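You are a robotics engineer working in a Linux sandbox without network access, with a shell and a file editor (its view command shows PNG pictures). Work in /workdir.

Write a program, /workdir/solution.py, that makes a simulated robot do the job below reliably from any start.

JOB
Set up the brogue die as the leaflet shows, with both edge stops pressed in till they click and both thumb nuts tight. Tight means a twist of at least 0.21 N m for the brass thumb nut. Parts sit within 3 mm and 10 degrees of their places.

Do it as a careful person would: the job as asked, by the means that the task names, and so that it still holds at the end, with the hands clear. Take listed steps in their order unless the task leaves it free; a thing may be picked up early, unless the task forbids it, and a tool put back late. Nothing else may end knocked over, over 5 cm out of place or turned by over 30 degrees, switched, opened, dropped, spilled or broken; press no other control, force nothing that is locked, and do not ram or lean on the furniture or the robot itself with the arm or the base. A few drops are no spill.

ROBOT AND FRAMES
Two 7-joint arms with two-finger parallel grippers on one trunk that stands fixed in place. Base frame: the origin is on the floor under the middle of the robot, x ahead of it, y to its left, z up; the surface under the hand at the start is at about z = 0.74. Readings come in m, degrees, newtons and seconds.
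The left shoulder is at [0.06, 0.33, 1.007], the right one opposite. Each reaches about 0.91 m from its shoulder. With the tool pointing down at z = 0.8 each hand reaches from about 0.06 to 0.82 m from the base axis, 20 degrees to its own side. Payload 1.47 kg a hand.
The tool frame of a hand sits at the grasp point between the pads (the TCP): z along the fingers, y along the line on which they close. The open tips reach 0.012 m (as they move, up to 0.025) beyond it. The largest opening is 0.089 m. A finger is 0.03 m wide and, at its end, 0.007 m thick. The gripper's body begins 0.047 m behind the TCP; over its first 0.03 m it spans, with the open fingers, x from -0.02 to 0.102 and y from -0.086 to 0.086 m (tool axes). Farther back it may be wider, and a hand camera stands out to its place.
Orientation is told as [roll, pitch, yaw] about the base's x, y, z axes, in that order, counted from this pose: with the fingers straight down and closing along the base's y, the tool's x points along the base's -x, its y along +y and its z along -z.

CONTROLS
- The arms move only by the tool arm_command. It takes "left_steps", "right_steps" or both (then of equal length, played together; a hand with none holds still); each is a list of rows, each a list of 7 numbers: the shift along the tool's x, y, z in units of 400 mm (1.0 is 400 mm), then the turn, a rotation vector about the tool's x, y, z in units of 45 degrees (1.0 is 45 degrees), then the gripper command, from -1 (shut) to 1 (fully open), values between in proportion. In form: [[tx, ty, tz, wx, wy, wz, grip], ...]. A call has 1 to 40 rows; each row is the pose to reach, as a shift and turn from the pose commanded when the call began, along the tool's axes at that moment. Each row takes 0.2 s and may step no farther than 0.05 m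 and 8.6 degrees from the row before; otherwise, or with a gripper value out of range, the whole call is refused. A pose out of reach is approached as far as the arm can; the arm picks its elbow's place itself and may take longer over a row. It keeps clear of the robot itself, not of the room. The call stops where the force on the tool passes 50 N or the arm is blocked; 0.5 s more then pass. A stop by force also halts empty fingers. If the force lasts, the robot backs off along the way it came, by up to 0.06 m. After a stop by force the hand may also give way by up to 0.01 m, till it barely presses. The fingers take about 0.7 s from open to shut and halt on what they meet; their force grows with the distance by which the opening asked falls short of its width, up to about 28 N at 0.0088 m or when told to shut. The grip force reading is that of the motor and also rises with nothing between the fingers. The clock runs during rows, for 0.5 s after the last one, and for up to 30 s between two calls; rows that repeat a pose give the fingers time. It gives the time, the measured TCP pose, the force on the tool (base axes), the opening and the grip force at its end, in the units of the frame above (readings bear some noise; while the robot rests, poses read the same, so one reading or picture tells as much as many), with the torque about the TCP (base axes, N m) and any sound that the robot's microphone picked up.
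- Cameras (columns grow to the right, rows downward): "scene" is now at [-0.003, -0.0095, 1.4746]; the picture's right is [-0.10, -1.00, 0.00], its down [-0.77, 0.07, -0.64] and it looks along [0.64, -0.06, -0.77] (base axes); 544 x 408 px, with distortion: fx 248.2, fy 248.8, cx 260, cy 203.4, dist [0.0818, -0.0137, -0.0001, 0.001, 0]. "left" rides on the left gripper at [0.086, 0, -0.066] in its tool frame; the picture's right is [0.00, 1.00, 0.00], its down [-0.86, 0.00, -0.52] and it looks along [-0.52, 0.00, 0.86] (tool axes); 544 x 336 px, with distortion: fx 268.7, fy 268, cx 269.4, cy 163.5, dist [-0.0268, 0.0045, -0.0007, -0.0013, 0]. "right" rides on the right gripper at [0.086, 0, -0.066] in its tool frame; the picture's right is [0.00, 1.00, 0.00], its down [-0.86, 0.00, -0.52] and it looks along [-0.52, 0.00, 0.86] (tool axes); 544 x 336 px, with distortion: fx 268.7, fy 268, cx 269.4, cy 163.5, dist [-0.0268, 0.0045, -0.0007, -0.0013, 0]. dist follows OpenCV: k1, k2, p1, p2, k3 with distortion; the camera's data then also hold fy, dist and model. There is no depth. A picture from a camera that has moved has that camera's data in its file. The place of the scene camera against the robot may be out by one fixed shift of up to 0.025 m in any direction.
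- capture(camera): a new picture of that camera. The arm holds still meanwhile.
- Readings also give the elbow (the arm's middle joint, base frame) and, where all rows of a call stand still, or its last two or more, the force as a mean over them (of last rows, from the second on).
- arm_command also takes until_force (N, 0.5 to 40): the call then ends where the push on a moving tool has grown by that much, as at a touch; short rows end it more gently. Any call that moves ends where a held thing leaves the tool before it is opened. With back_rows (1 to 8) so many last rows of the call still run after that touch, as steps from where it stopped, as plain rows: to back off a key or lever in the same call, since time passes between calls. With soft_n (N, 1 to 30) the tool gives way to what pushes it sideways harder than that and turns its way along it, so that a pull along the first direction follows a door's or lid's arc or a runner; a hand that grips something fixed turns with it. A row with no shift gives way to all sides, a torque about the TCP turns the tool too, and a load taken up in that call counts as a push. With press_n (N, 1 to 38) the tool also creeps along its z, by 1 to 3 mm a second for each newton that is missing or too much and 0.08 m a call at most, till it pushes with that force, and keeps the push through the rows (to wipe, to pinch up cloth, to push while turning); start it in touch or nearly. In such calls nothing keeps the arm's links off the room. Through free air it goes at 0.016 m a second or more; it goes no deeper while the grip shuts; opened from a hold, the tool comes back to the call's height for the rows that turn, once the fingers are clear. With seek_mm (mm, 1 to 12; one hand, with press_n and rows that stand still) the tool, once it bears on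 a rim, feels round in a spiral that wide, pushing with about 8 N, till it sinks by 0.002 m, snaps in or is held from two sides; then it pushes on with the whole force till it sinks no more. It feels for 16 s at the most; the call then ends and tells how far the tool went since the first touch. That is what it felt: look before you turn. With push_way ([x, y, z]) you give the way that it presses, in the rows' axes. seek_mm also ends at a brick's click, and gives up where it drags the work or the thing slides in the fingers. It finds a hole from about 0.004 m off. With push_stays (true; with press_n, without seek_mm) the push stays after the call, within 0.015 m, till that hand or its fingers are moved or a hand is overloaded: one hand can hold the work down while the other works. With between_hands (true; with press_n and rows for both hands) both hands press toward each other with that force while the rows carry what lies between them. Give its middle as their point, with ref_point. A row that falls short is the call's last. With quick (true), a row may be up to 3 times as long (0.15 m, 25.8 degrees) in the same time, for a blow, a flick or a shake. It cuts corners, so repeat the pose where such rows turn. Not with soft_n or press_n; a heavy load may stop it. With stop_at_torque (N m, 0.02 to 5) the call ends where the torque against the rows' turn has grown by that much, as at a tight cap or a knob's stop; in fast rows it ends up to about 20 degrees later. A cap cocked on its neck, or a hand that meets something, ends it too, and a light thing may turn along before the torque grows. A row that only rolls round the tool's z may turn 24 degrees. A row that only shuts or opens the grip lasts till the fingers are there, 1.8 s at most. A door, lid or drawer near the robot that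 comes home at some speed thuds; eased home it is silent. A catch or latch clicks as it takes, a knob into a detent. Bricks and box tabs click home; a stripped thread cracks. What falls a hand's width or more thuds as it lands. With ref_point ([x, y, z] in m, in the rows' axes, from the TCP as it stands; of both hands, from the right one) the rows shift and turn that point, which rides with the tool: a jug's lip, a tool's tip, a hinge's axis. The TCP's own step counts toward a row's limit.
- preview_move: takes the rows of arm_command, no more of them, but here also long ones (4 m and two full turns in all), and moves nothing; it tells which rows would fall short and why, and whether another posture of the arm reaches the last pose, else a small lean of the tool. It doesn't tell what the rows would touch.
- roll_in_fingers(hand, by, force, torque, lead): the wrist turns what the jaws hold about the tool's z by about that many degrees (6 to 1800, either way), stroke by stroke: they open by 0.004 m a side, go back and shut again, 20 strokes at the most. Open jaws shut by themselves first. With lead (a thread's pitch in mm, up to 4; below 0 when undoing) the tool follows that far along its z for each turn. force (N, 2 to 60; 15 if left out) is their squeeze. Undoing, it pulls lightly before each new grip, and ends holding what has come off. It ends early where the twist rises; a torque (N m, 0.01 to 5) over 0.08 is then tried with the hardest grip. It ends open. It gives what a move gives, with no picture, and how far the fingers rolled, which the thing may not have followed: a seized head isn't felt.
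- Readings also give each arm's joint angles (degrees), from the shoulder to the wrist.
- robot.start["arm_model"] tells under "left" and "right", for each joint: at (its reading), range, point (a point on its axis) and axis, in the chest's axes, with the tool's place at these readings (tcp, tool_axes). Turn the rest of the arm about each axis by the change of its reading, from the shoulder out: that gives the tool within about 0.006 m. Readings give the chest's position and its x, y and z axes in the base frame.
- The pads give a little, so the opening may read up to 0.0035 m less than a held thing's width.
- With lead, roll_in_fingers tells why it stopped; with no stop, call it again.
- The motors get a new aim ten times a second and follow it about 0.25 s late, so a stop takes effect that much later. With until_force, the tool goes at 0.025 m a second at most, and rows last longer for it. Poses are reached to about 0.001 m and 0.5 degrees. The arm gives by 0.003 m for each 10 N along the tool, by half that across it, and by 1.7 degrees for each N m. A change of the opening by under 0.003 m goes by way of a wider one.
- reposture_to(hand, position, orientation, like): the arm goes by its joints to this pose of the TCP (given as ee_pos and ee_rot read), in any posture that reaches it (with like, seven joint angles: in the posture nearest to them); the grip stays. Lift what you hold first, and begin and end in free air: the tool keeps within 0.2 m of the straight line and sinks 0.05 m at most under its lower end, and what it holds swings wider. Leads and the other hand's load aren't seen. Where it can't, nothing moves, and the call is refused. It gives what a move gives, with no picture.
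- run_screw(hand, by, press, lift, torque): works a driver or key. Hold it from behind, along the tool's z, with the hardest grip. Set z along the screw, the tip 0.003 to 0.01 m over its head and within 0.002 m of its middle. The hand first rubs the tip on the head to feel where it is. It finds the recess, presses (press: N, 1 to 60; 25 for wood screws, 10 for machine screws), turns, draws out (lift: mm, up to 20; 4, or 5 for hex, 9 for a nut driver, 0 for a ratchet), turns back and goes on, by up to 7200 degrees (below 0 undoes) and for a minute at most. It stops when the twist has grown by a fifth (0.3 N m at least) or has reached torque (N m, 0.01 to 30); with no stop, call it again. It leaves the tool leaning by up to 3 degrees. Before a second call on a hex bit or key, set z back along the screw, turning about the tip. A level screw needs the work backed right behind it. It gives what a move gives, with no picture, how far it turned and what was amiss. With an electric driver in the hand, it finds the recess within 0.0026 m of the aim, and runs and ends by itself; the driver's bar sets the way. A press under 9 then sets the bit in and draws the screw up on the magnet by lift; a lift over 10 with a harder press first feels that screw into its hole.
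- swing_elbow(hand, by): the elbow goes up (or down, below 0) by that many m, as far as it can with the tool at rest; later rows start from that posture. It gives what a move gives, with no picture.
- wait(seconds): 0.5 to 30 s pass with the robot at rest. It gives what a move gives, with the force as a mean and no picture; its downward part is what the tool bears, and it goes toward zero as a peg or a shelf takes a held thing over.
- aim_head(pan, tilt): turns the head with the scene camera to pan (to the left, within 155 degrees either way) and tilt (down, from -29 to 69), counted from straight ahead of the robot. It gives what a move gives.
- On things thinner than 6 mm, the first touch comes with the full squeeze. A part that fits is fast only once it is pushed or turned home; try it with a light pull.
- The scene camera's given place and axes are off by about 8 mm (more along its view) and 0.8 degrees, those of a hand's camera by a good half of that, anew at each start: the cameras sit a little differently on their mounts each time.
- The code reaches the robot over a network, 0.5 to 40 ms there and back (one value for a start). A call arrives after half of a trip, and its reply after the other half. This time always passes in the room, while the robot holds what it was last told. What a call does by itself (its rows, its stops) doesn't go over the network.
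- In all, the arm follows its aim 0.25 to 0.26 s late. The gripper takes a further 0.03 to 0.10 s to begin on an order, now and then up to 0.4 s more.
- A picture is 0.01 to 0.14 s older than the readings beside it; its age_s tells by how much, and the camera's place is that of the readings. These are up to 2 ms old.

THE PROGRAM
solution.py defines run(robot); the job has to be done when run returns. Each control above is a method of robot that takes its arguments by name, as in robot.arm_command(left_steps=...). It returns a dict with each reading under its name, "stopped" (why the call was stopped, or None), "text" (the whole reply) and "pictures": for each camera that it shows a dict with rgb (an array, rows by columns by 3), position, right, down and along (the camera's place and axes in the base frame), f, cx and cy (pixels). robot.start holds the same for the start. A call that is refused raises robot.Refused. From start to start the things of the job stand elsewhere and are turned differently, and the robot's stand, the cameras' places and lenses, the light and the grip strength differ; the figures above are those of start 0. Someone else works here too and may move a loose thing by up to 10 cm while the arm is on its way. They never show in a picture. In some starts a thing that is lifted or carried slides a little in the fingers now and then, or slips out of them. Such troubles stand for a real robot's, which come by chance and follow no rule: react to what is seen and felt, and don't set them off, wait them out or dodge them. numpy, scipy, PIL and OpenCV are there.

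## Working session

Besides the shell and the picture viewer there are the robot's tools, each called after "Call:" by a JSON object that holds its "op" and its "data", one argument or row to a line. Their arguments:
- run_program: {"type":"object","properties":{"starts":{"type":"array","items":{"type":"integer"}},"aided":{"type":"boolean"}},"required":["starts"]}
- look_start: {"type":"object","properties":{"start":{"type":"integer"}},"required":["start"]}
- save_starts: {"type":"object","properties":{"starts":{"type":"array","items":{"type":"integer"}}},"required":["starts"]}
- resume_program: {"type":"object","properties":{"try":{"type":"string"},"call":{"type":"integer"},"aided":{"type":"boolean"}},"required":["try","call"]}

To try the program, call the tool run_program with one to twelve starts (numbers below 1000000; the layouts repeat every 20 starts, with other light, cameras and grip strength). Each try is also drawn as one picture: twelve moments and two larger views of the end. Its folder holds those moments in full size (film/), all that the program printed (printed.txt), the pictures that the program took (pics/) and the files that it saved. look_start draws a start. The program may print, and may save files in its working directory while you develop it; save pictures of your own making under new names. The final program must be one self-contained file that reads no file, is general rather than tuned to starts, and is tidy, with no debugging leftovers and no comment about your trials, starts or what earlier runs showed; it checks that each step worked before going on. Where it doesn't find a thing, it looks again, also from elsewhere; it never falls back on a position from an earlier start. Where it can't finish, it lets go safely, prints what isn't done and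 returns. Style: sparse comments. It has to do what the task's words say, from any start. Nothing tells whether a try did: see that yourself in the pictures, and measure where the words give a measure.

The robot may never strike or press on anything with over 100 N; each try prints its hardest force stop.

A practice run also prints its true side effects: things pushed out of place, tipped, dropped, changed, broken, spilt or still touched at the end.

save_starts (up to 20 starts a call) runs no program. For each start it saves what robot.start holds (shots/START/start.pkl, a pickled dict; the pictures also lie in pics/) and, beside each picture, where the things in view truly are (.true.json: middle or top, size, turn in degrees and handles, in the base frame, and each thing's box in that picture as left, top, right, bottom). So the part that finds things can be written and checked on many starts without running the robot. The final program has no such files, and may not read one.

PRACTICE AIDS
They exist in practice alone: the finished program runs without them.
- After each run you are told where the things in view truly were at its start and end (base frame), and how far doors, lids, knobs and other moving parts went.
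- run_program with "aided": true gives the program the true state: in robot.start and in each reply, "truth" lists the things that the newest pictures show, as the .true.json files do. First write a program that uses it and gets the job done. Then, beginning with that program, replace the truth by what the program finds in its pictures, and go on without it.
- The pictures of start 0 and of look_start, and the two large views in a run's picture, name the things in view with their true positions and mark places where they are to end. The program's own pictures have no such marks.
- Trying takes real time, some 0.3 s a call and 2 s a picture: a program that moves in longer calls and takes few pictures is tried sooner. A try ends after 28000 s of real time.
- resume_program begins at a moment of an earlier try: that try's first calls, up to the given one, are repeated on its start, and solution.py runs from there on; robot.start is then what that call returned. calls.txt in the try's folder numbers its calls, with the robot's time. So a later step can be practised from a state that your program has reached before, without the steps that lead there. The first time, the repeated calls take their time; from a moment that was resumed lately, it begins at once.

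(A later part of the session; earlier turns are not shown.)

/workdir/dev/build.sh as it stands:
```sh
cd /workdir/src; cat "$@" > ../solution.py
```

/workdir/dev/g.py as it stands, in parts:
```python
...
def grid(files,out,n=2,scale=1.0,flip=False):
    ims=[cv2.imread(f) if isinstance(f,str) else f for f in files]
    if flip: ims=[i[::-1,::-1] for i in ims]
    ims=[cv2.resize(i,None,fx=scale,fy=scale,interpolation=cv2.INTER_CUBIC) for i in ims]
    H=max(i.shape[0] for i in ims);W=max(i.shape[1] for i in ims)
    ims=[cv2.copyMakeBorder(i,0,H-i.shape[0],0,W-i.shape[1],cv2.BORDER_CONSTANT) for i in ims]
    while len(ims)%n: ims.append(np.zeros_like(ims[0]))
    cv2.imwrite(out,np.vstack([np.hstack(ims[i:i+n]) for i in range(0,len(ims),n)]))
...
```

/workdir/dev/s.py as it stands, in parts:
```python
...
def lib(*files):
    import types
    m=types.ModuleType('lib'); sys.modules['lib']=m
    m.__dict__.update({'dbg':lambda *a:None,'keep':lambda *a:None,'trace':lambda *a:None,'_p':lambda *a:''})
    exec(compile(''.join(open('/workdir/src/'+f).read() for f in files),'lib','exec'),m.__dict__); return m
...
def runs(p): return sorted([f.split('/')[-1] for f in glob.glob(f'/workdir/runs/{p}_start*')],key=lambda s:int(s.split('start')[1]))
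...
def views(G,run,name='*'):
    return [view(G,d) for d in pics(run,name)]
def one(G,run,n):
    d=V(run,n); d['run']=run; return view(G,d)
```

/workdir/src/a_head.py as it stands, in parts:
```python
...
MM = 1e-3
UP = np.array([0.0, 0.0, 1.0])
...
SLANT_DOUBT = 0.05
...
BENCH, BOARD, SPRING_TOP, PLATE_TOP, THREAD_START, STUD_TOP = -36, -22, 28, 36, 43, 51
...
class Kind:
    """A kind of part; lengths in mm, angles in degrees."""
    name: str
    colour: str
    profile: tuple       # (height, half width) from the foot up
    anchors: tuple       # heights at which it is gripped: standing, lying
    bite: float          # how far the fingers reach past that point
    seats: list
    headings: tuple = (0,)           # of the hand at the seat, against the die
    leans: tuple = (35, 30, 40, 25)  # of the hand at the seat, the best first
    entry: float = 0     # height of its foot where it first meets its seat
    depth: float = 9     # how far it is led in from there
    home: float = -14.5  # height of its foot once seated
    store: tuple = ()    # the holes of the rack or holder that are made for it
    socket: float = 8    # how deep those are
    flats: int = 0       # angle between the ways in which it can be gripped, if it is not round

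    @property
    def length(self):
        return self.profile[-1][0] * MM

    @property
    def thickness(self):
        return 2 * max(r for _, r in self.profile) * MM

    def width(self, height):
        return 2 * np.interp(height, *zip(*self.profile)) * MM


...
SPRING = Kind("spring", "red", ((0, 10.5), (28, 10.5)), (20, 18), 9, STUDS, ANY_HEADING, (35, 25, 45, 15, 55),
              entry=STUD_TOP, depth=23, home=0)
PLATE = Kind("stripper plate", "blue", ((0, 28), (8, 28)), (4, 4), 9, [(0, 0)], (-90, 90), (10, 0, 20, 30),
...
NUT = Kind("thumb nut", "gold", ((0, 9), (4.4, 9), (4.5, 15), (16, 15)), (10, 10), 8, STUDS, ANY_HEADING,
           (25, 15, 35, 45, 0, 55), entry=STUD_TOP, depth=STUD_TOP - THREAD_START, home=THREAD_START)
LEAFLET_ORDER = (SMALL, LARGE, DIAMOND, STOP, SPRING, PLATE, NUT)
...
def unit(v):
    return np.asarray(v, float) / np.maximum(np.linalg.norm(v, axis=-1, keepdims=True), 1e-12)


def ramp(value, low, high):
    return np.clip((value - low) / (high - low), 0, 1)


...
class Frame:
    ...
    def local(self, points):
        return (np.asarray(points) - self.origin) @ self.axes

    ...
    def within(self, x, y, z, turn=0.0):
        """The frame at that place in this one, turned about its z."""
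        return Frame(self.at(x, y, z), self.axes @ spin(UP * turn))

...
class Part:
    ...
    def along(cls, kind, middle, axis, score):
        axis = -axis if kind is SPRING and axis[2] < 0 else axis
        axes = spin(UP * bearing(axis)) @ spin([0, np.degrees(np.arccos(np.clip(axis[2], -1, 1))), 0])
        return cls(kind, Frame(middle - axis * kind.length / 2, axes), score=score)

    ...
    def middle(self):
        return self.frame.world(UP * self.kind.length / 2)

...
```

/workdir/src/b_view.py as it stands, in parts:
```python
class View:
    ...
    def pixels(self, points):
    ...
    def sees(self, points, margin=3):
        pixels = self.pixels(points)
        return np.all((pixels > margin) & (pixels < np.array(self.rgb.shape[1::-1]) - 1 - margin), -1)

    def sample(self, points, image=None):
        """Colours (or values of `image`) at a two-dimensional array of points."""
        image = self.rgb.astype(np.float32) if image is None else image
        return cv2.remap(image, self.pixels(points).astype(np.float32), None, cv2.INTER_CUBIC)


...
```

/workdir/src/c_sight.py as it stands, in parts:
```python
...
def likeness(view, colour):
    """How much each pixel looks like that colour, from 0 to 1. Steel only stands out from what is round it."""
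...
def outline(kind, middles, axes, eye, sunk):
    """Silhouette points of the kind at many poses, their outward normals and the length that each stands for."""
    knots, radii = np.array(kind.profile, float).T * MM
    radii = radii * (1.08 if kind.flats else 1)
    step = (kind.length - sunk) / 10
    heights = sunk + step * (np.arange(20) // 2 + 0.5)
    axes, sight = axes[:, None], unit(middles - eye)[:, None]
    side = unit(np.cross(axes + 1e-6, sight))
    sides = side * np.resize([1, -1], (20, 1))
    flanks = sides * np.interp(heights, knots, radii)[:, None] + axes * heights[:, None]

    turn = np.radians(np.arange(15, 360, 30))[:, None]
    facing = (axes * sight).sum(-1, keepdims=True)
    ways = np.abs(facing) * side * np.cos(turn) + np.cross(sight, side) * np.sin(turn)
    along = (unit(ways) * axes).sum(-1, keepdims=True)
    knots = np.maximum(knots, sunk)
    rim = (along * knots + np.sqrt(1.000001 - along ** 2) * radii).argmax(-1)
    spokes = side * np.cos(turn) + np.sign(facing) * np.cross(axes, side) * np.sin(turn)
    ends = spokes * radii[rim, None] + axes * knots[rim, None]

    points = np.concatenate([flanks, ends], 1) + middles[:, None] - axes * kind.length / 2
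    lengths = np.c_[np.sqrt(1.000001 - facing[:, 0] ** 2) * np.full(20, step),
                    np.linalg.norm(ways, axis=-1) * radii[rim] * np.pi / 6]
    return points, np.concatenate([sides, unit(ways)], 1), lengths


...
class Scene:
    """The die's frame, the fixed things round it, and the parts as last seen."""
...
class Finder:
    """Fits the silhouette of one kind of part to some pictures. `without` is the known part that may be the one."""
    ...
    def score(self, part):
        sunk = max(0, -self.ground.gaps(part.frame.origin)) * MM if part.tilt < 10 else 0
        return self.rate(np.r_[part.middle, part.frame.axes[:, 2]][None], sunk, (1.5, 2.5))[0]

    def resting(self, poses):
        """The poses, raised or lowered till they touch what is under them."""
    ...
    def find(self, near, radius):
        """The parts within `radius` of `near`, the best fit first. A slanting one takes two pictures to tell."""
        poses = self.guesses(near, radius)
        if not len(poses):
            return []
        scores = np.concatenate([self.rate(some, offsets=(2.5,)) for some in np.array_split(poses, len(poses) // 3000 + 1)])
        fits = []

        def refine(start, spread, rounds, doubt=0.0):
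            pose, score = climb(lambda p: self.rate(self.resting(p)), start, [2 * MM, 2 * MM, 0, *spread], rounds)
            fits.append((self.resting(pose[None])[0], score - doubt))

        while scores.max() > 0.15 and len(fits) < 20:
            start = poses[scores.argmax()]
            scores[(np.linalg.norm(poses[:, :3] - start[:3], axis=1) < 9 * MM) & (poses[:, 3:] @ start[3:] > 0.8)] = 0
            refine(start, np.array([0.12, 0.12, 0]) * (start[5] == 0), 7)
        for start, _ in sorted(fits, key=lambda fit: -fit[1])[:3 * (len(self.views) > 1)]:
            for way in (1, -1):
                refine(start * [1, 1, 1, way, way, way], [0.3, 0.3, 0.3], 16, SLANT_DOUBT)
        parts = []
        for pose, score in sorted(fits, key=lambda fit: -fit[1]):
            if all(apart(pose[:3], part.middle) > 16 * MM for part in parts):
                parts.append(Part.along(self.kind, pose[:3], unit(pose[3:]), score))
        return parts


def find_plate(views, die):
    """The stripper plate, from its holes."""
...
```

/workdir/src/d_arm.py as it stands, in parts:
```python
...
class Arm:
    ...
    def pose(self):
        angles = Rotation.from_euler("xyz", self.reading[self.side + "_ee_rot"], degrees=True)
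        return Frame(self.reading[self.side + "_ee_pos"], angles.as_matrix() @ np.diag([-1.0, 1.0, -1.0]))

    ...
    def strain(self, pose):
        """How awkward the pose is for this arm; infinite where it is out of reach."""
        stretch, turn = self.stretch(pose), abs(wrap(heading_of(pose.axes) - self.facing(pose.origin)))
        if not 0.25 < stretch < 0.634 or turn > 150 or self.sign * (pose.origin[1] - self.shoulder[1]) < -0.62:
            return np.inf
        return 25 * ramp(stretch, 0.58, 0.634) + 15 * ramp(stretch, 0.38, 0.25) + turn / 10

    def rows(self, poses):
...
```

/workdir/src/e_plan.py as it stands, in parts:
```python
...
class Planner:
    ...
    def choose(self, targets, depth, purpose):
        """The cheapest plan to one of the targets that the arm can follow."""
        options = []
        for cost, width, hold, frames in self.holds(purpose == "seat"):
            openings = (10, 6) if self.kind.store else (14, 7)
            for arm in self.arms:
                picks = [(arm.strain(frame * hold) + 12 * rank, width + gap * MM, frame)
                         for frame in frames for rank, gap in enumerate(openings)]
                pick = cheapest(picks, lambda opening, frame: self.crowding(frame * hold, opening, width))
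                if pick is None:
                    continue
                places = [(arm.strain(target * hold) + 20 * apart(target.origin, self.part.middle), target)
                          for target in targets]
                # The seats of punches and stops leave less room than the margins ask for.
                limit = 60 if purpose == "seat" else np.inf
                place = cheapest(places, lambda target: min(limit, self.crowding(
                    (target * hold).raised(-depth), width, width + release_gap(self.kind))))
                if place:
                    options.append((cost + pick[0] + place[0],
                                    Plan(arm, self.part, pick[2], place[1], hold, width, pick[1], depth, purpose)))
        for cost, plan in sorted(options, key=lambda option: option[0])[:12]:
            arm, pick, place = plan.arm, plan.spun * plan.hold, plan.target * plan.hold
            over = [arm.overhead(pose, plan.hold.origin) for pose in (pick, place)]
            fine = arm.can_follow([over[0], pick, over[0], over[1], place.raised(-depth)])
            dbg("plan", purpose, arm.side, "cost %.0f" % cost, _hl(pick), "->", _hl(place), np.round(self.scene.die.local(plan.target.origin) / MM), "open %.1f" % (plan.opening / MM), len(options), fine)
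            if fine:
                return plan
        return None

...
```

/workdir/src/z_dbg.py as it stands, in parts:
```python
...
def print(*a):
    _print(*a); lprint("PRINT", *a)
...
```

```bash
            raise Mishap("the fingers did not shut on it")
        arm.load = foot

    def insert(self, plan, entry):
        """Leads the held part into its hole or onto its stud; True if it went in."""
        arm, kind = plan.arm, plan.part.kind

        def sunk():
            return (entry.origin[2] - arm.pose.origin[2]) / MM

        arm.clicked = False
        arm.settle(entry.raised(25), 1.5, 0.4 if kind is PLATE else 1.0)
        if arm.lower(22):
            arm.settle(entry.raised(3), 0.6)
            arm.lower(3 + plan.depth + (3 if kind is PLATE else 0))
        needed = plan.depth - 3 if kind is PLATE else 0.6 * plan.depth
        for reach in (4, 7):
            if sunk() > needed:
                return True
            if arm.seek(reach) and kind is not PLATE or arm.clicked or sunk() > needed:
                return True
            arm.move(Frame([*entry.origin[:2], arm.aim.origin[2] + 4 * MM], entry.axes), 8)
            arm.lower(4 + plan.depth - sunk())
        return sunk() > needed

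    @staticmethod
    def press_home(arm):
        """Presses an edge stop till it clicks; where no click is heard, a light pull tells."""
        for force in (18, 26, 34):
            if not arm.clicked:
                arm.lower(10, force)
        return arm.clicked or not arm.lower(-5, 4)

    def put(self, plan):
        arm, part = plan.arm, plan.part
        axes = plan.target.axes @ plan.hold.axes
        entry = Frame(plan.target.origin - axes @ arm.load, axes)
        arm.travel(entry.raised(25))
        if plan.purpose == "lay":
            arm.lower(30, 4)
        elif not self.insert(plan, entry):
            raise Mishap("it did not go in")
        elif plan.purpose == "seat" and part.kind is STOP and not self.press_home(arm):
            raise Mishap("it did not click")
        part.frame = plan.target
        arm.release(plan.width + release_gap(part.kind))

    def recover(self, plan):
        """Puts back what is still held; what fell is noted as lying under the hand."""
        arm, part = plan.arm, plan.part
        part.state = "loose"
        if arm.load is not None:
            try:
                if arm.width > 2.5 * MM:
                    arm.travel((plan.spun * plan.hold).raised(25))
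                    arm.lower(25, 4)
            except Mishap:
                pass
            x, y, _ = self.scene.die.local(arm.pose.world(arm.load)) / MM
            part.frame = self.scene.die.within(x, y, BOARD)
            arm.release(plan.opening)

    def carry(self, plan, seat):
        """Carries out the plan, and looks whether a part that was to be seated is."""
        part, die = plan.part, self.scene.die
        self.take(plan)
        self.put(plan)
        if plan.purpose == "seat":
            part.frame = self.scene.home(part.kind, seat)
            pose = Frame(die.at(seat[0] - 110, seat[1], 75 + max(0, part.kind.home)), tool(die.yaw, 55))
            if not self.sees(plan.arm.look_from(pose, "check"), part):
                raise Mishap("it is not in its place")
            part.state = "seated"

    def install(self, kind):
        """Fills all seats of the kind."""
        scene = self.scene
        for _ in range(len(kind.seats) + SPARE_TRIES):
            seats = scene.free_seats(kind)
            if not seats:
                return
            loose, stored = scene.of(kind, "loose"), scene.of(kind, "stored")
            if loose or not stored:
                part = self.locate(kind, min(loose, key=lambda part: part.middle[1], default=None))
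            else:
                part = stored[0]
            if part.state == "seated":
                continue
            dbg("PART", _p(part), seats[0])
            plan = Planner(scene, self.arms, part).plan(seats[0])
            if plan is None:
                raise Failed(f"a {kind.name} lies where it cannot be gripped")
            try:
                self.carry(plan, seats[0])
            except Mishap as mishap:
                print(f"{kind.name}: {mishap}; looking again")
                self.recover(plan)
        if scene.free_seats(kind):
            raise Failed(f"a {kind.name} could not be put in its place")

    def tighten(self, nut):
        """Runs the nut down with the hand upright over it; True if it took the full twist at the plate."""
        die, arm = self.scene.die, self.nearer(nut.middle)
        rise = 4 + tip_reach(NUT.thickness)
        pose = Frame(nut.frame.origin, tool(arm.facing(nut.middle))).raised(rise)
        lowest = die.at(0, 0, PLATE_TOP + rise - 2)[2]
        arm.opening = NUT.thickness + 10 * MM
        arm.travel(pose.raised(20))
        arm.settle(pose.raised(20), 0.7)
        tight = False
        if arm.lower(20):
            for _ in range(6):
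                tight = arm.roll(720)
                if tight or "shut on nothing" in arm.stopped:
                    break
                arm.move(Frame([*pose.origin[:2], max(arm.aim.origin[2], lowest)], pose.axes))
        if tight:
            _twist(arm)
        arm.release(NUT.thickness + 10 * MM)
        x, y, _ = die.local(nut.middle) / MM
        nut.frame = die.within(x, y, PLATE_TOP)
        view = arm.look_from(Frame(die.at(x - 110, y, 110), tool(die.yaw, 55)), "tight")
        return self.sees(view, nut) and tight

    def tighten_nuts(self):
        """Both in turn, and the first once more as the second may have eased it."""
        for _ in range(3):
            self.install(NUT)
            first, second = self.scene.of(NUT, "seated")
            for nut in (first, second, first):
                if not self.tighten(nut):
                    nut.state = "loose"
                    break
            else:
                return
        raise Failed("a thumb nut did not come tight")

    def work(self):
        for arm in self.arms:
            arm.unfold()
        right, left = (self.calibrate(arm) for arm in reversed(self.arms))
        self.scene = Scene(left.moved((right.origin - left.origin) / MM / 2, UP * wrap(right.yaw - left.yaw) / 2))
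        self.survey()
        for kind in LEAFLET_ORDER:
            self.install(kind)
            self.done.append(kind)
        self.tighten_nuts()


SEEN = 0.45


def run(robot):
    robot = Counted(robot)
    job = _job[0] = Job(robot)
    try:
        job.work()
        print("The die is set up: punches in, edge stops clicked, plate on its springs, thumb nuts tight.")
    except (Failed, Mishap, robot.Refused) as trouble:
        left = [kind.name for kind in LEAFLET_ORDER if kind not in job.done] + ["tightening the thumb nuts"]
        print(f"Stopped: {trouble}. Not done: {', '.join(left)}.")
    for arm in job.arms:
        arm.opening = OPEN
        arm.park()
E
python3 - <<'E'
s=open('/workdir/src/z_dbg.py').read()
s=s.replace("D = _job[0].die","D = _job[0].scene.die")
s=s.replace('''die = getattr(j, "die", None)''','''die = j.scene and j.scene.die''').replace('''getattr(j, "parts", [])''','''(j.scene.parts if j.scene else [])''')
s=s.replace('''"w%.1f/%.1f"''','''"T%.2f" % arm.twist, "w%.1f/%.1f"''')
s+='''
_print = print
def print(*a):
    _print(*a); lprint("PRINT", *a)
def _twist(arm):
    arm.grip(0)
    for k in range(3):
        arm.play([Frame(arm.aim.origin, arm.aim.axes @ spin(UP * a * 0.3)) for a in range(1, 15)], stop_at_torque=0.25)
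        if arm.stopped: break
'''
open('/workdir/src/z_dbg.py','w').write(s)
E
cat > dev/b.sh <<'E'
sh /workdir/dev/build.sh a_head.py b_view.py c_sight.py d_arm.py e_plan.py z_dbg.py f_job.py "$@"
E
sh dev/b.sh; cat > dev/t3.py <<'E'
from s import *
import time
G=lib('a_head.py','b_view.py','c_sight.py','d_arm.py','e_plan.py')
G.dbg=print; G._hl=lambda pose:"h%.0f l%.0f" % (G.wrap(G.heading_of(pose.axes)), np.degrees(np.arctan2(pose.axes[2, 0], -pose.axes[2, 2])))
class R:
    start=pickle.load(open('/workdir/shots/0/start.pkl','rb')); Refused=KeyError
    def preview_move(s,**k): return {'text':'every row is in reach'}
def setup(y=-0.08,x=0.685):
    arms=[G.Arm(R(),s) for s in('left','right')]
    for a in arms: a.aim=a.rest
    die=G.Frame([x,y,0.776],np.eye(3)); sc=G.Scene(die)
    sc.parts.append(G.Part(G.PLATE,die.within(-120,0,-12,90)))
    for k in G.LEAFLET_ORDER[:4]:
        for h in k.store: sc.parts.append(G.Part(k,die.within(*h,-22),'stored'))
    return arms,die,sc
if __name__=='__main__':
  for y in (-0.13,0.02):
    arms,die,sc=setup(y)
    for k,x,yy,ax in ((G.SPRING,100,-250,G.UP),(G.SPRING,-210,-200,np.array([.8,.6,0])),(G.NUT,161,-100,G.UP),(G.NUT,-100,-300,G.UP)):
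        z=-22 if -170<x<130 else -36
        sc.parts.append(G.Part.along(k,die.at(x,yy,z)+G.UP*(k.length if ax[2] else k.thickness)/2,ax,1))
    for k in G.LEAFLET_ORDER:
        for p,seat in zip(sc.of(k),k.seats):
            t=time.time(); print(k.name,seat,end=' '); pl=G.Planner(sc,arms,p).plan(seat)
            if not pl or time.time()-t>2: print('   ',pl is not None,'%.1fs'%(time.time()-t))
            p.frame,p.state=sc.home(k,seat),'seated'
E
cd dev; python3 t3.py
```

```text
small punch (13, -44) plan seat right cost 8 h45 l35 -> h0 l35 [ 13. -44.   0.] open 18.5 15 True
small punch (13, 0) plan seat right cost 9 h45 l35 -> h0 l35 [13.  0.  0.] open 18.5 24 True
small punch (13, 44) plan seat right cost 5 h30 l35 -> h0 l35 [13. 44.  0.] open 18.5 24 True
small punch (-13, -44) plan seat right cost 23 h45 l35 -> h0 l35 [-13. -44.   0.] open 18.5 21 True
small punch (-13, 0) plan seat right cost 23 h45 l35 -> h0 l35 [-13.   0.   0.] open 18.5 24 True
small punch (-13, 44) plan seat left cost 25 h0 l35 -> h0 l35 [-13.  44.   0.] open 18.5 24 True
large punch (0, -66) plan seat right cost 52 h45 l40 -> h0 l40 [  0. -66.   0.] open 21.5 15 True
large punch (0, -22) plan seat right cost 50 h30 l40 -> h0 l40 [  0. -22.   0.] open 21.5 21 True
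large punch (0, 22) plan seat left cost 51 h-30 l40 -> h0 l40 [ 0. 22.  0.] open 21.5 24 True
large punch (0, 66) plan seat left cost 52 h-15 l40 -> h0 l40 [ 0. 66.  0.] open 21.5 21 True
diamond punch (0, -88) plan seat right cost 28 h0 l35 -> h45 l35 [  0. -88.   0.] open 15.5 18 True
diamond punch (0, 88) plan seat left cost 22 h0 l35 -> h-45 l35 [ 0. 88.  0.] open 15.5 23 True
edge stop (37, 66) plan seat right cost 8 h0 l35 -> h0 l35 [37. 66.  0.] open 23.0 12 True
edge stop (37, -66) plan seat right cost 6 h-15 l35 -> h0 l35 [ 37. -66.   0.] open 23.0 12 True
spring (0, -115) plan seat right cost 5 h0 l35 -> h0 l35 [   0. -115.   51.] open 35.0 15 True
spring (0, 115) plan lay right cost 15 h37 l-20 -> h60 l70 [-140. -240.  -22.] open 35.0 3 True
    True 3.3s
stripper plate (0, 0) plan seat right cost 17 h90 l10 -> h90 l10 [ 0.  0. 51.] open 70.0 12 True
thumb nut (0, -115) plan seat right cost 37 h0 l45 -> h15 l45 [   0. -115.   51.] open 44.0 4 True
thumb nut (0, 115) plan seat right cost 12 h-15 l25 -> h30 l25 [  0. 115.  51.] open 44.0 18 True
small punch (13, -44) plan seat right cost 9 h45 l35 -> h0 l35 [ 13. -44.   0.] open 18.5 24 True
small punch (13, 0) plan seat left cost 15 h-45 l35 -> h0 l35 [13.  0.  0.] open 18.5 12 True
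small punch (13, 44) plan seat left cost 7 h0 l35 -> h0 l35 [13. 44.  0.] open 18.5 24 True
small punch (-13, -44) plan seat left cost 25 h0 l35 -> h0 l35 [-13. -44.   0.] open 18.5 12 True
small punch (-13, 0) plan seat left cost 23 h0 l35 -> h0 l35 [-13.   0.   0.] open 18.5 12 True
small punch (-13, 44) plan seat left cost 22 h0 l35 -> h0 l35 [-13.  44.   0.] open 18.5 12 True
large punch (0, -66) plan seat left cost 59 h-60 l40 -> h0 l40 [  0. -66.   0.] open 21.5 16 True
large punch (0, -22) plan seat left cost 52 h-15 l40 -> h0 l40 [  0. -22.   0.] open 21.5 21 True
large punch (0, 22) plan seat left cost 49 h-15 l40 -> h0 l40 [ 0. 22.  0.] open 21.5 18 True
large punch (0, 66) plan seat left cost 50 h0 l40 -> h0 l40 [ 0. 66.  0.] open 21.5 12 True
diamond punch (0, -88) plan seat left cost 28 h0 l35 -> h-45 l35 [  0. -88.   0.] open 15.5 24 True
diamond punch (0, 88) plan seat left cost 23 h0 l35 -> h-45 l35 [ 0. 88.  0.] open 15.5 12 True
edge stop (37, 66) plan seat right cost 16 h15 l35 -> h0 l35 [37. 66.  0.] open 23.0 12 True
edge stop (37, -66) plan seat right cost 7 h0 l35 -> h0 l35 [ 37. -66.   0.] open 23.0 12 True
spring (0, -115) plan seat right cost 6 h15 l35 -> h0 l35 [   0. -115.   51.] open 35.0 15 True
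spring (0, 115) plan lay right cost 13 h37 l-20 -> h60 l70 [-250.  160.  -36.] open 35.0 6 True
    True 3.8s
stripper plate (0, 0) plan seat left cost 27 h-90 l30 -> h-90 l30 [ 0.  0. 51.] open 70.0 21 True
thumb nut (0, -115) plan seat right cost 50 h0 l45 -> h15 l45 [   0. -115.   51.] open 44.0 4 True
thumb nut (0, 115) plan seat left cost 21 h-45 l45 -> h-15 l45 [  0. 115.  51.] open 44.0 24 True
```

```bash
cd /workdir; python3 - <<'E'
s=open('/workdir/src/d_arm.py').read()
s=s.replace('''        if not 0.25 < stretch < 0.634 or turn > 150 or self.sign * (pose.origin[1] - self.shoulder[1]) < -0.62:
            return np.inf
        return 25 * ramp(stretch, 0.58, 0.634) + 15 * ramp(stretch, 0.38, 0.25) + turn / 10
''','''        across = -self.sign * pose.origin[1]
        if not 0.25 < stretch < 0.634 or turn > 150 or across > 0.29:
            return np.inf
        return 25 * ramp(stretch, 0.58, 0.634) + 15 * ramp(stretch, 0.38, 0.25) + 30 * ramp(across, 0, 0.29) + turn / 10
''')
open('/workdir/src/d_arm.py','w').write(s)
s=open('/workdir/src/e_plan.py').read()
s=s.replace('''limit = 60 if purpose == "seat" else np.inf''','''limit = np.inf if purpose != "seat" else 15 if self.kind.store else 100''')
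open('/workdir/src/e_plan.py','w').write(s)
E
sh dev/b.sh; cd dev; python3 t3.py | head -14 | cut -c1-90; cat > t4.py <<'E'
from s import *
import time
G=lib('a_head.py','b_view.py','c_sight.py')
for r in runs('012')[:4]:
    vs=views(G,r,'scan'); die=vs[0].die; sc=G.Scene(die); t=time.time()
    p=G.find_plate(vs[1:2],die); sc.parts+=p; print(r,'plate',(die.local(p[0].middle)*1e3).round(1),round(p[0].tilt,1),round(p[0].frame.yaw,1),'%.1fs'%(time.time()-t))
    for k in G.LEAFLET_ORDER[:4]:
        for V_ in (vs[:3],vs[3:]):
            F=[G.Finder(sc,k,[v]) for v in V_]
            print('  ',k.name,[round(max(f.score(G.Part(k,die.within(*h,-22))) for f in F),2) for h in k.store],end='')
        print()
    for k in (G.SPRING,G.NUT):
        t=time.time()
        print('  ',k.name,['%s t%.0f %.2f'%((die.local(p.middle)*1e3).round().astype(int).tolist(),p.tilt,p.score) for v in vs[:3] for p in G.Finder(sc,k,[v]).find(die.origin,1) if p.score>.3],'%.1fs'%(time.time()-t))
E
python3 t4.py | sed 's/np.float64//g;s/[()]//g'
```

```text
small punch (13, -44) plan seat right cost 18 h45 l35 -> h0 l35 [ 13. -44.   0.] open 18.5
small punch (13, 0) plan seat right cost 28 h45 l35 -> h0 l35 [13.  0.  0.] open 18.5 24 T
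small punch (13, 44) plan seat right cost 11 h30 l35 -> h0 l35 [13. 44.  0.] open 18.5 24 
small punch (-13, -44) plan seat right cost 38 h45 l35 -> h0 l35 [-13. -44.   0.] open 18.
small punch (-13, 0) plan seat right cost 33 h45 l35 -> h0 l35 [-13.   0.   0.] open 18.5 
small punch (-13, 44) plan seat left cost 34 h0 l35 -> h0 l35 [-13.  44.   0.] open 18.5 2
large punch (0, -66) plan seat right cost 38 h45 l35 -> h0 l35 [  0. -66.   0.] open 21.5 
large punch (0, -22) plan seat right cost 32 h30 l35 -> h0 l35 [  0. -22.   0.] open 21.5 
large punch (0, 22) plan seat right cost 26 h30 l35 -> h0 l35 [ 0. 22.  0.] open 21.5 24 T
large punch (0, 66) plan seat left cost 30 h-15 l35 -> h0 l35 [ 0. 66.  0.] open 21.5 21 T
diamond punch (0, -88) plan seat right cost 34 h0 l35 -> h45 l35 [  0. -88.   0.] open 15.
diamond punch (0, 88) plan seat left cost 27 h0 l35 -> h-45 l35 [ 0. 88.  0.] open 15.5 23
edge stop (37, 66) plan seat right cost 8 h0 l35 -> h0 l35 [37. 66.  0.] open 23.0 12 True
edge stop (37, -66) plan seat right cost 6 h-15 l35 -> h0 l35 [ 37. -66.   0.] open 23.0 1
012_start16 plate [-120.    -0.9   -6.7] 0.1 89.7 1.0s
   small punch [0.44, 0.66, 0.57, 0.54, 0.5, 0.41]   small punch [0.51, 0.49, 0.46, 0.28, 0.42, 0.53]
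   large punch [0.72, 0.65, 0.61, 0.8]   large punch [0.0, 0.0, 0.32, 0.77]
   diamond punch [0.87, 0.76]   diamond punch [0.04, 0.08]
   edge stop [0.94, 0.92]   edge stop [0.99, 1.0]
   spring ['[90, -189, -8] t0 0.80', '[90, -188, -8] t0 0.75', '[-198, -266, -26] t90 0.72'] 3.6s
   thumb nut ['[103, -121, -7] t90 0.69', '[100, -121, -7] t90 0.65', '[49, -306, 5] t90 0.63', '[48, -237, 5] t90 0.60', '[103, -271, -14] t180 0.59', '[47, -295, 5] t90 0.68', '[99, -125, -7] t90 0.62', '[96, -264, -7] t90 0.61', '[49, -230, 5] t90 0.55'] 5.2s
012_start17 plate [-1.197e+02  1.000e-01 -7.600e+00] 1.8 89.8 0.9s
   small punch [0.44, 0.69, 0.62, 0.56, 0.55, 0.41]   small punch [0.56, 0.43, 0.72, 0.36, 0.37, 0.28]
   large punch [0.77, 0.77, 0.75, 0.97]   large punch [0.0, 0.0, 0.72, 0.41]
   diamond punch [0.93, 0.93]   diamond punch [0.05, 0.27]
   edge stop [1.01, 1.02]   edge stop [0.97, 0.99]
   spring ['[7, -345, -12] t90 0.83', '[117, -247, -8] t0 0.74', '[12, -369, -22] t0 0.46', '[6, -340, -8] t0 0.80', '[118, -247, -8] t0 0.71'] 3.4s
   thumb nut ['[104, -30, -7] t90 0.55', '[-54, -349, -7] t90 0.67', '[49, -237, 5] t90 0.64', '[49, -303, 5] t90 0.58', '[108, -31, -14] t180 0.55', '[-51, -374, -22] t180 0.31', '[103, -36, -7] t90 0.63', '[48, -294, 5] t90 0.58', '[-52, -355, -14] t180 0.58', '[51, -229, 5] t90 0.53'] 6.0s
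012_start19 plate [-119.4    0.    -7.3] 0.5 90.0 1.1s
   small punch [0.46, 0.67, 0.61, 0.54, 0.65, 0.47]   small punch [0.56, 0.22, 0.69, 0.25, 0.37, 0.65]
   large punch [0.69, 0.64, 0.66, 0.81]   large punch [0.01, 0.0, 0.68, 0.49]
   diamond punch [0.77, 0.77]   diamond punch [0.05, 0.22]
   edge stop [1.01, 1.0]   edge stop [0.99, 1.01]
   spring ['[-122, -182, -8] t0 0.64', '[-122, -183, -8] t0 0.84', '[-200, -330, -26] t90 0.66'] 2.8s
   thumb nut ['[111, -152, -14] t0 0.42', '[-22, -345, -7] t90 0.66', '[49, -237, 5] t90 0.66', '[49, -304, 5] t90 0.62', '[106, -148, -7] t90 0.62', '[106, -151, -7] t90 0.64', '[48, -294, 5] t90 0.63', '[51, -229, 5] t90 0.55', '[-18, -352, -14] t180 0.54'] 6.5s
012_start20 plate [-1.194e+02  1.000e-01 -6.900e+00] 1.3 89.9 1.3s
   small punch [0.45, 0.65, 0.69, 0.49, 0.44, 0.35]   small punch [0.57, 0.45, 0.66, 0.38, 0.49, 0.25]
   large punch [0.61, 0.55, 0.53, 0.67]   large punch [0.0, 0.0, 0.58, 0.33]
   diamond punch [0.74, 0.74]   diamond punch [0.01, 0.47]
   edge stop [0.95, 0.92]   edge stop [0.91, 0.92]
   spring ['[94, -329, -12] t90 0.61', '[-154, -269, -8] t0 0.53', '[102, -344, -12] t90 0.41', '[-154, -268, -8] t0 0.61', '[92, -324, -8] t0 0.53'] 3.6s
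   thumb nut ['[11, 322, 1] t90 0.50', '[48, -229, 5] t90 0.50', '[47, -292, 5] t90 0.47', '[-90, 277, 1] t90 0.41', '[51, -308, 5] t90 0.36', '[-121, -163, -14] t180 0.68', '[-204, -235, -21] t90 0.51', '[48, -295, 5] t90 0.46', '[45, -228, 5] t90 0.32'] 3.6s
```

```bash
cd /workdir/dev; cat >> s.py <<'E'
def crop(G,v,part,size=60,k=4,sunk=0,extra=None):
    x,y=v.pixels(part.middle); out=[]
    m=G.likeness(v,part.kind.colour if part.kind is not G.PLATE else 'red')
    for im in (v.rgb[...,::-1].copy(),cv2.cvtColor((m*255*(1 if extra is None else .4+.6*extra)).astype(np.uint8),cv2.COLOR_GRAY2BGR)):
        c=cv2.resize(cv2.getRectSubPix(im,(size,size),(float(x),float(y))),None,fx=k,fy=k,interpolation=cv2.INTER_CUBIC)
        P=G.outline(part.kind,part.middle[None],part.frame.axes[:,2][None],v.position,sunk)[0][0]
        for p in (v.pixels(P)-[x,y])*k+size*k/2-.5: cv2.circle(c,tuple(int(round(t)) for t in p),1,(0,255,0),-1)
        out.append(c)
    return out
E
cat > t2.py <<'E'
from s import *
G=lib('a_head.py','b_view.py','c_sight.py')
ims=[]
for r,n in (('012_start17',20),('012_start17',9),('012_start16',16),('012_start16',10),('012_start20',10),('012_start19',10)):
    v=one(G,r,n)
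    for t in v.d['truth']:
        k={'brass thumb nut':G.NUT,'red rubber spring':G.SPRING}.get(t['name'])
        if k and t['tilt']<5 and v.sees(np.array(t['centre']),15): ims+=crop(G,v,G.Part.along(k,np.array(t['centre']),G.UP,0),size=54)
grid(ims[:24],'/workdir/dev/v.png',6)
E
python3 t2.py
```

```text
(no output)
```

View /workdir/dev/v.png

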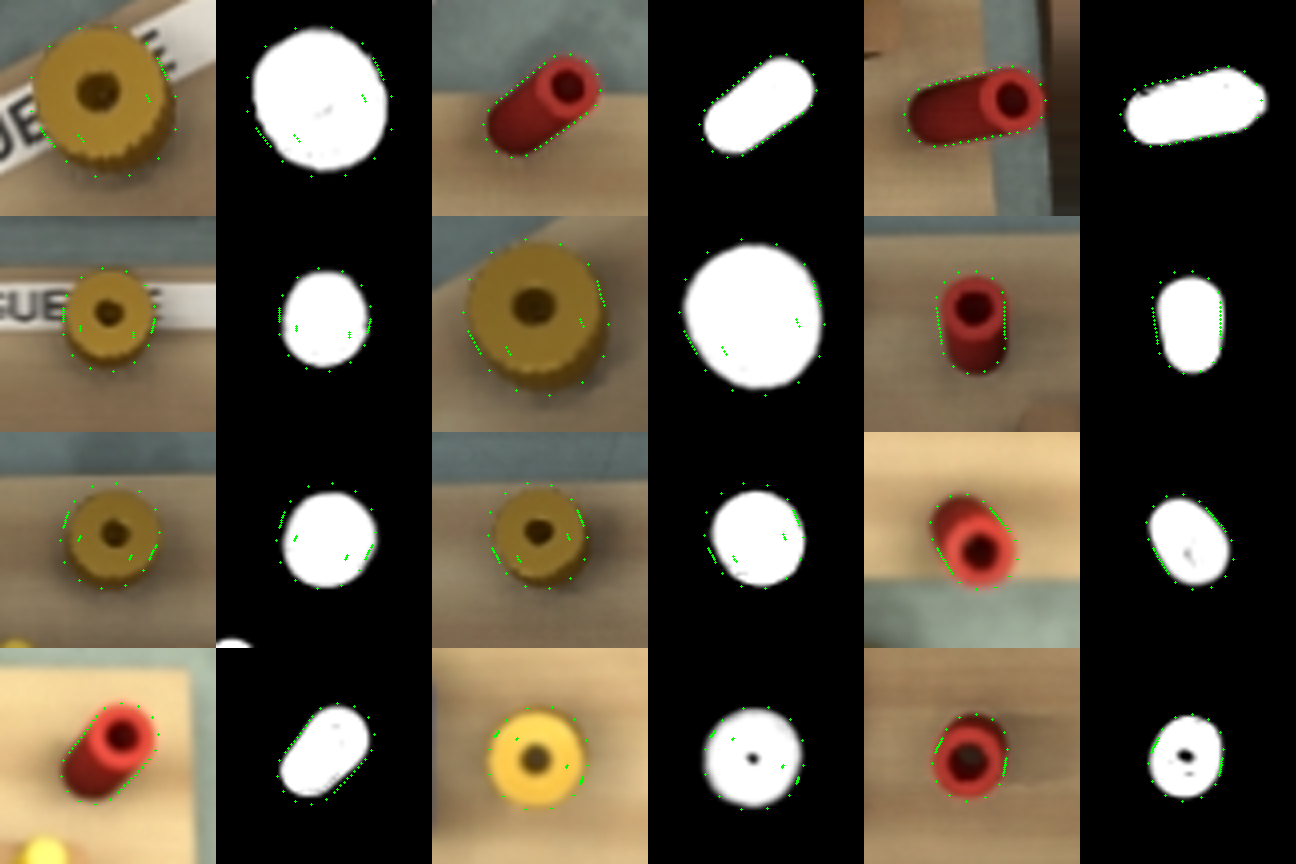

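```bash
cd /workdir/dev; cat > t2.py <<'E'
from s import *
G=lib('a_head.py','b_view.py','c_sight.py')
K={'small punch':G.SMALL,'large punch':G.LARGE,'diamond punch':G.DIAMOND,'red rubber spring':G.SPRING,'brass thumb nut':G.NUT}
res={}
for r in runs('012')[:4]:
    for v in views(G,r,'scan')+views(G,r,'near'):
        for t in v.d['truth']:
            k=K.get(t['name']); c=np.array(t['centre'])
            if k in (G.NUT,G.SPRING) and t['tilt']<5 and v.sees(c,30) and v.pixels(c)[1]<190:
                m=G.likeness(v,k.colour).astype(np.float32)
                P,N,L=G.outline(k,c[None],G.UP[None],v.position,0)
                off=np.arange(-3,3.01,.1)
                prof=v.sample(P[0][:,None]+N[0][:,None]*off[None,:,None]*1e-3,m)
                e=prof.sum(1)*.1-3.05; ok=(prof[:,-1]<.2)&(prof[:,0]>.8)
                if ok.sum()>15: res.setdefault(k.name,[]).append((np.linalg.norm(c-v.position)/v.matrix[0,0]*1e3,np.average(e[ok],weights=L[0][ok]),int(r[-2:])))
for k,a in res.items():
    a=np.array(a); print(k,len(a),np.polyfit(a[:,0],a[:,1],1).round(2),[(s,a[a[:,2]==s,:2].mean(0).round(2).tolist()) for s in (16,17,19,20) if (a[:,2]==s).any()])
    print(a[np.argsort(a[:,0])][::3].round(2).tolist())
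E
python3 t2.py
```

```text
spring 13 [-0.3  -0.43] [(16, [1.45, -0.7]), (17, [1.51, -0.86]), (19, [1.04, -0.6]), (20, [1.44, -1.29])]
[[1.04, -0.6, 19.0], [1.39, -0.71, 17.0], [1.44, -1.21, 20.0], [1.54, -0.41, 16.0], [1.69, -0.93, 17.0]]
thumb nut 23 [-0.18 -1.04] [(16, [1.34, -1.01]), (17, [1.28, -1.41]), (19, [1.37, -1.47]), (20, [1.03, -1.33])]
[[0.93, -1.17, 17.0], [0.98, -1.21, 17.0], [1.02, -1.36, 17.0], [1.04, -0.59, 16.0], [1.43, -1.54, 17.0], [1.44, -1.47, 17.0], [1.58, -1.54, 17.0], [1.73, -1.4, 16.0]]
```

```bash
cd /workdir; python3 - <<'E'
s=open('/workdir/src/a_head.py').read()
s=s.replace('''if it is not round
''','''if it is not round
    fringe: float = 0    # width of the dark or knurled rim that does not show its colour
''')
s=s.replace("entry=STUD_TOP, depth=23, home=0)","entry=STUD_TOP, depth=23, home=0, fringe=0.7)")
s=s.replace("depth=STUD_TOP - THREAD_START, home=THREAD_START)","depth=STUD_TOP - THREAD_START, home=THREAD_START, fringe=1.2)")
open('/workdir/src/a_head.py','w').write(s)
s=open('/workdir/src/c_sight.py').read()
s=s.replace('''    return points, np.concatenate([sides, unit(ways)], 1), lengths
''','''    normals = np.concatenate([sides, unit(ways)], 1)
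    return points - normals * kind.fringe * MM, normals, lengths
''')
s=s.replace('''            refine(start, np.array([0.12, 0.12, 0]) * (start[5] == 0), 7)''','''            refine(start, np.array([0.12, 0.12, 0]) * (start[5] == 0), 7)''')
s=s.replace('''fits.append((self.resting(pose[None])[0], score - doubt))''','''overturned = self.kind is NUT and unit(pose[3:])[2] < 0.3
            fits.append((self.resting(pose[None])[0], score - doubt - 2 * SLANT_DOUBT * overturned))''')
open('/workdir/src/c_sight.py','w').write(s)
E
sh dev/b.sh; cd dev; sed -i 's/for k in G.LEAFLET_ORDER\[:4\]:/for k in []:/' t4.py; python3 t4.py | sed 's/np.float64//g;s/[()]//g' | grep -v plate
```

```text
   spring ['[90, -189, -8] t0 0.94', '[90, -188, -8] t0 0.92', '[-198, -266, -26] t90 0.91'] 3.9s
   thumb nut ['[104, -122, -14] t0 0.82', '[101, -267, -14] t0 0.84', '[104, -124, -14] t0 0.84', '[49, -240, 5] t90 0.57', '[44, -293, 5] t90 0.57', '[100, -266, -14] t0 0.85', '[104, -123, -14] t0 0.84', '[47, -295, 5] t90 0.60', '[47, -229, 5] t90 0.57'] 5.5s
   spring ['[117, -247, -8] t0 0.95', '[6, -341, -8] t0 0.91', '[14, -371, -22] t90 0.38', '[6, -340, -8] t0 0.95', '[117, -247, -8] t0 0.92'] 4.1s
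   thumb nut ['[105, -31, -14] t0 0.76', '[105, -31, -14] t0 0.85', '[-52, -353, -14] t0 0.83', '[50, -305, 5] t90 0.58', '[49, -238, 5] t90 0.57', '[-52, -353, -14] t0 0.82', '[106, -31, -14] t0 0.76', '[48, -294, 5] t90 0.60', '[48, -229, 5] t90 0.50'] 5.4s
   spring ['[-122, -184, -12] t90 0.56', '[-122, -183, -8] t0 0.95', '[-200, -330, -26] t90 0.69'] 2.9s
   thumb nut ['[110, -150, -14] t0 0.50', '[-19, -350, -14] t0 0.81', '[110, -150, -14] t0 0.80', '[49, -305, 5] t90 0.59', '[49, -239, 5] t90 0.58', '[111, -150, -14] t0 0.80', '[-18, -349, -14] t0 0.79', '[48, -295, 5] t90 0.61', '[48, -228, 5] t90 0.52'] 5.3s
   spring ['[95, -329, -12] t90 0.83', '[-153, -267, -8] t0 0.80', '[102, -344, -12] t90 0.44', '[-153, -267, -8] t0 0.84', '[94, -325, -8] t0 0.77'] 3.2s
   thumb nut ['[49, -302, 5] t90 0.54', '[49, -237, 5] t90 0.52', '[20, 318, 1] t90 0.37', '[-91, 276, 1] t90 0.37', '[-120, -164, -14] t0 0.78', '[-208, -237, -28] t0 0.75', '[47, -294, 5] t90 0.51', '[49, -229, 5] t90 0.39'] 3.3s
```

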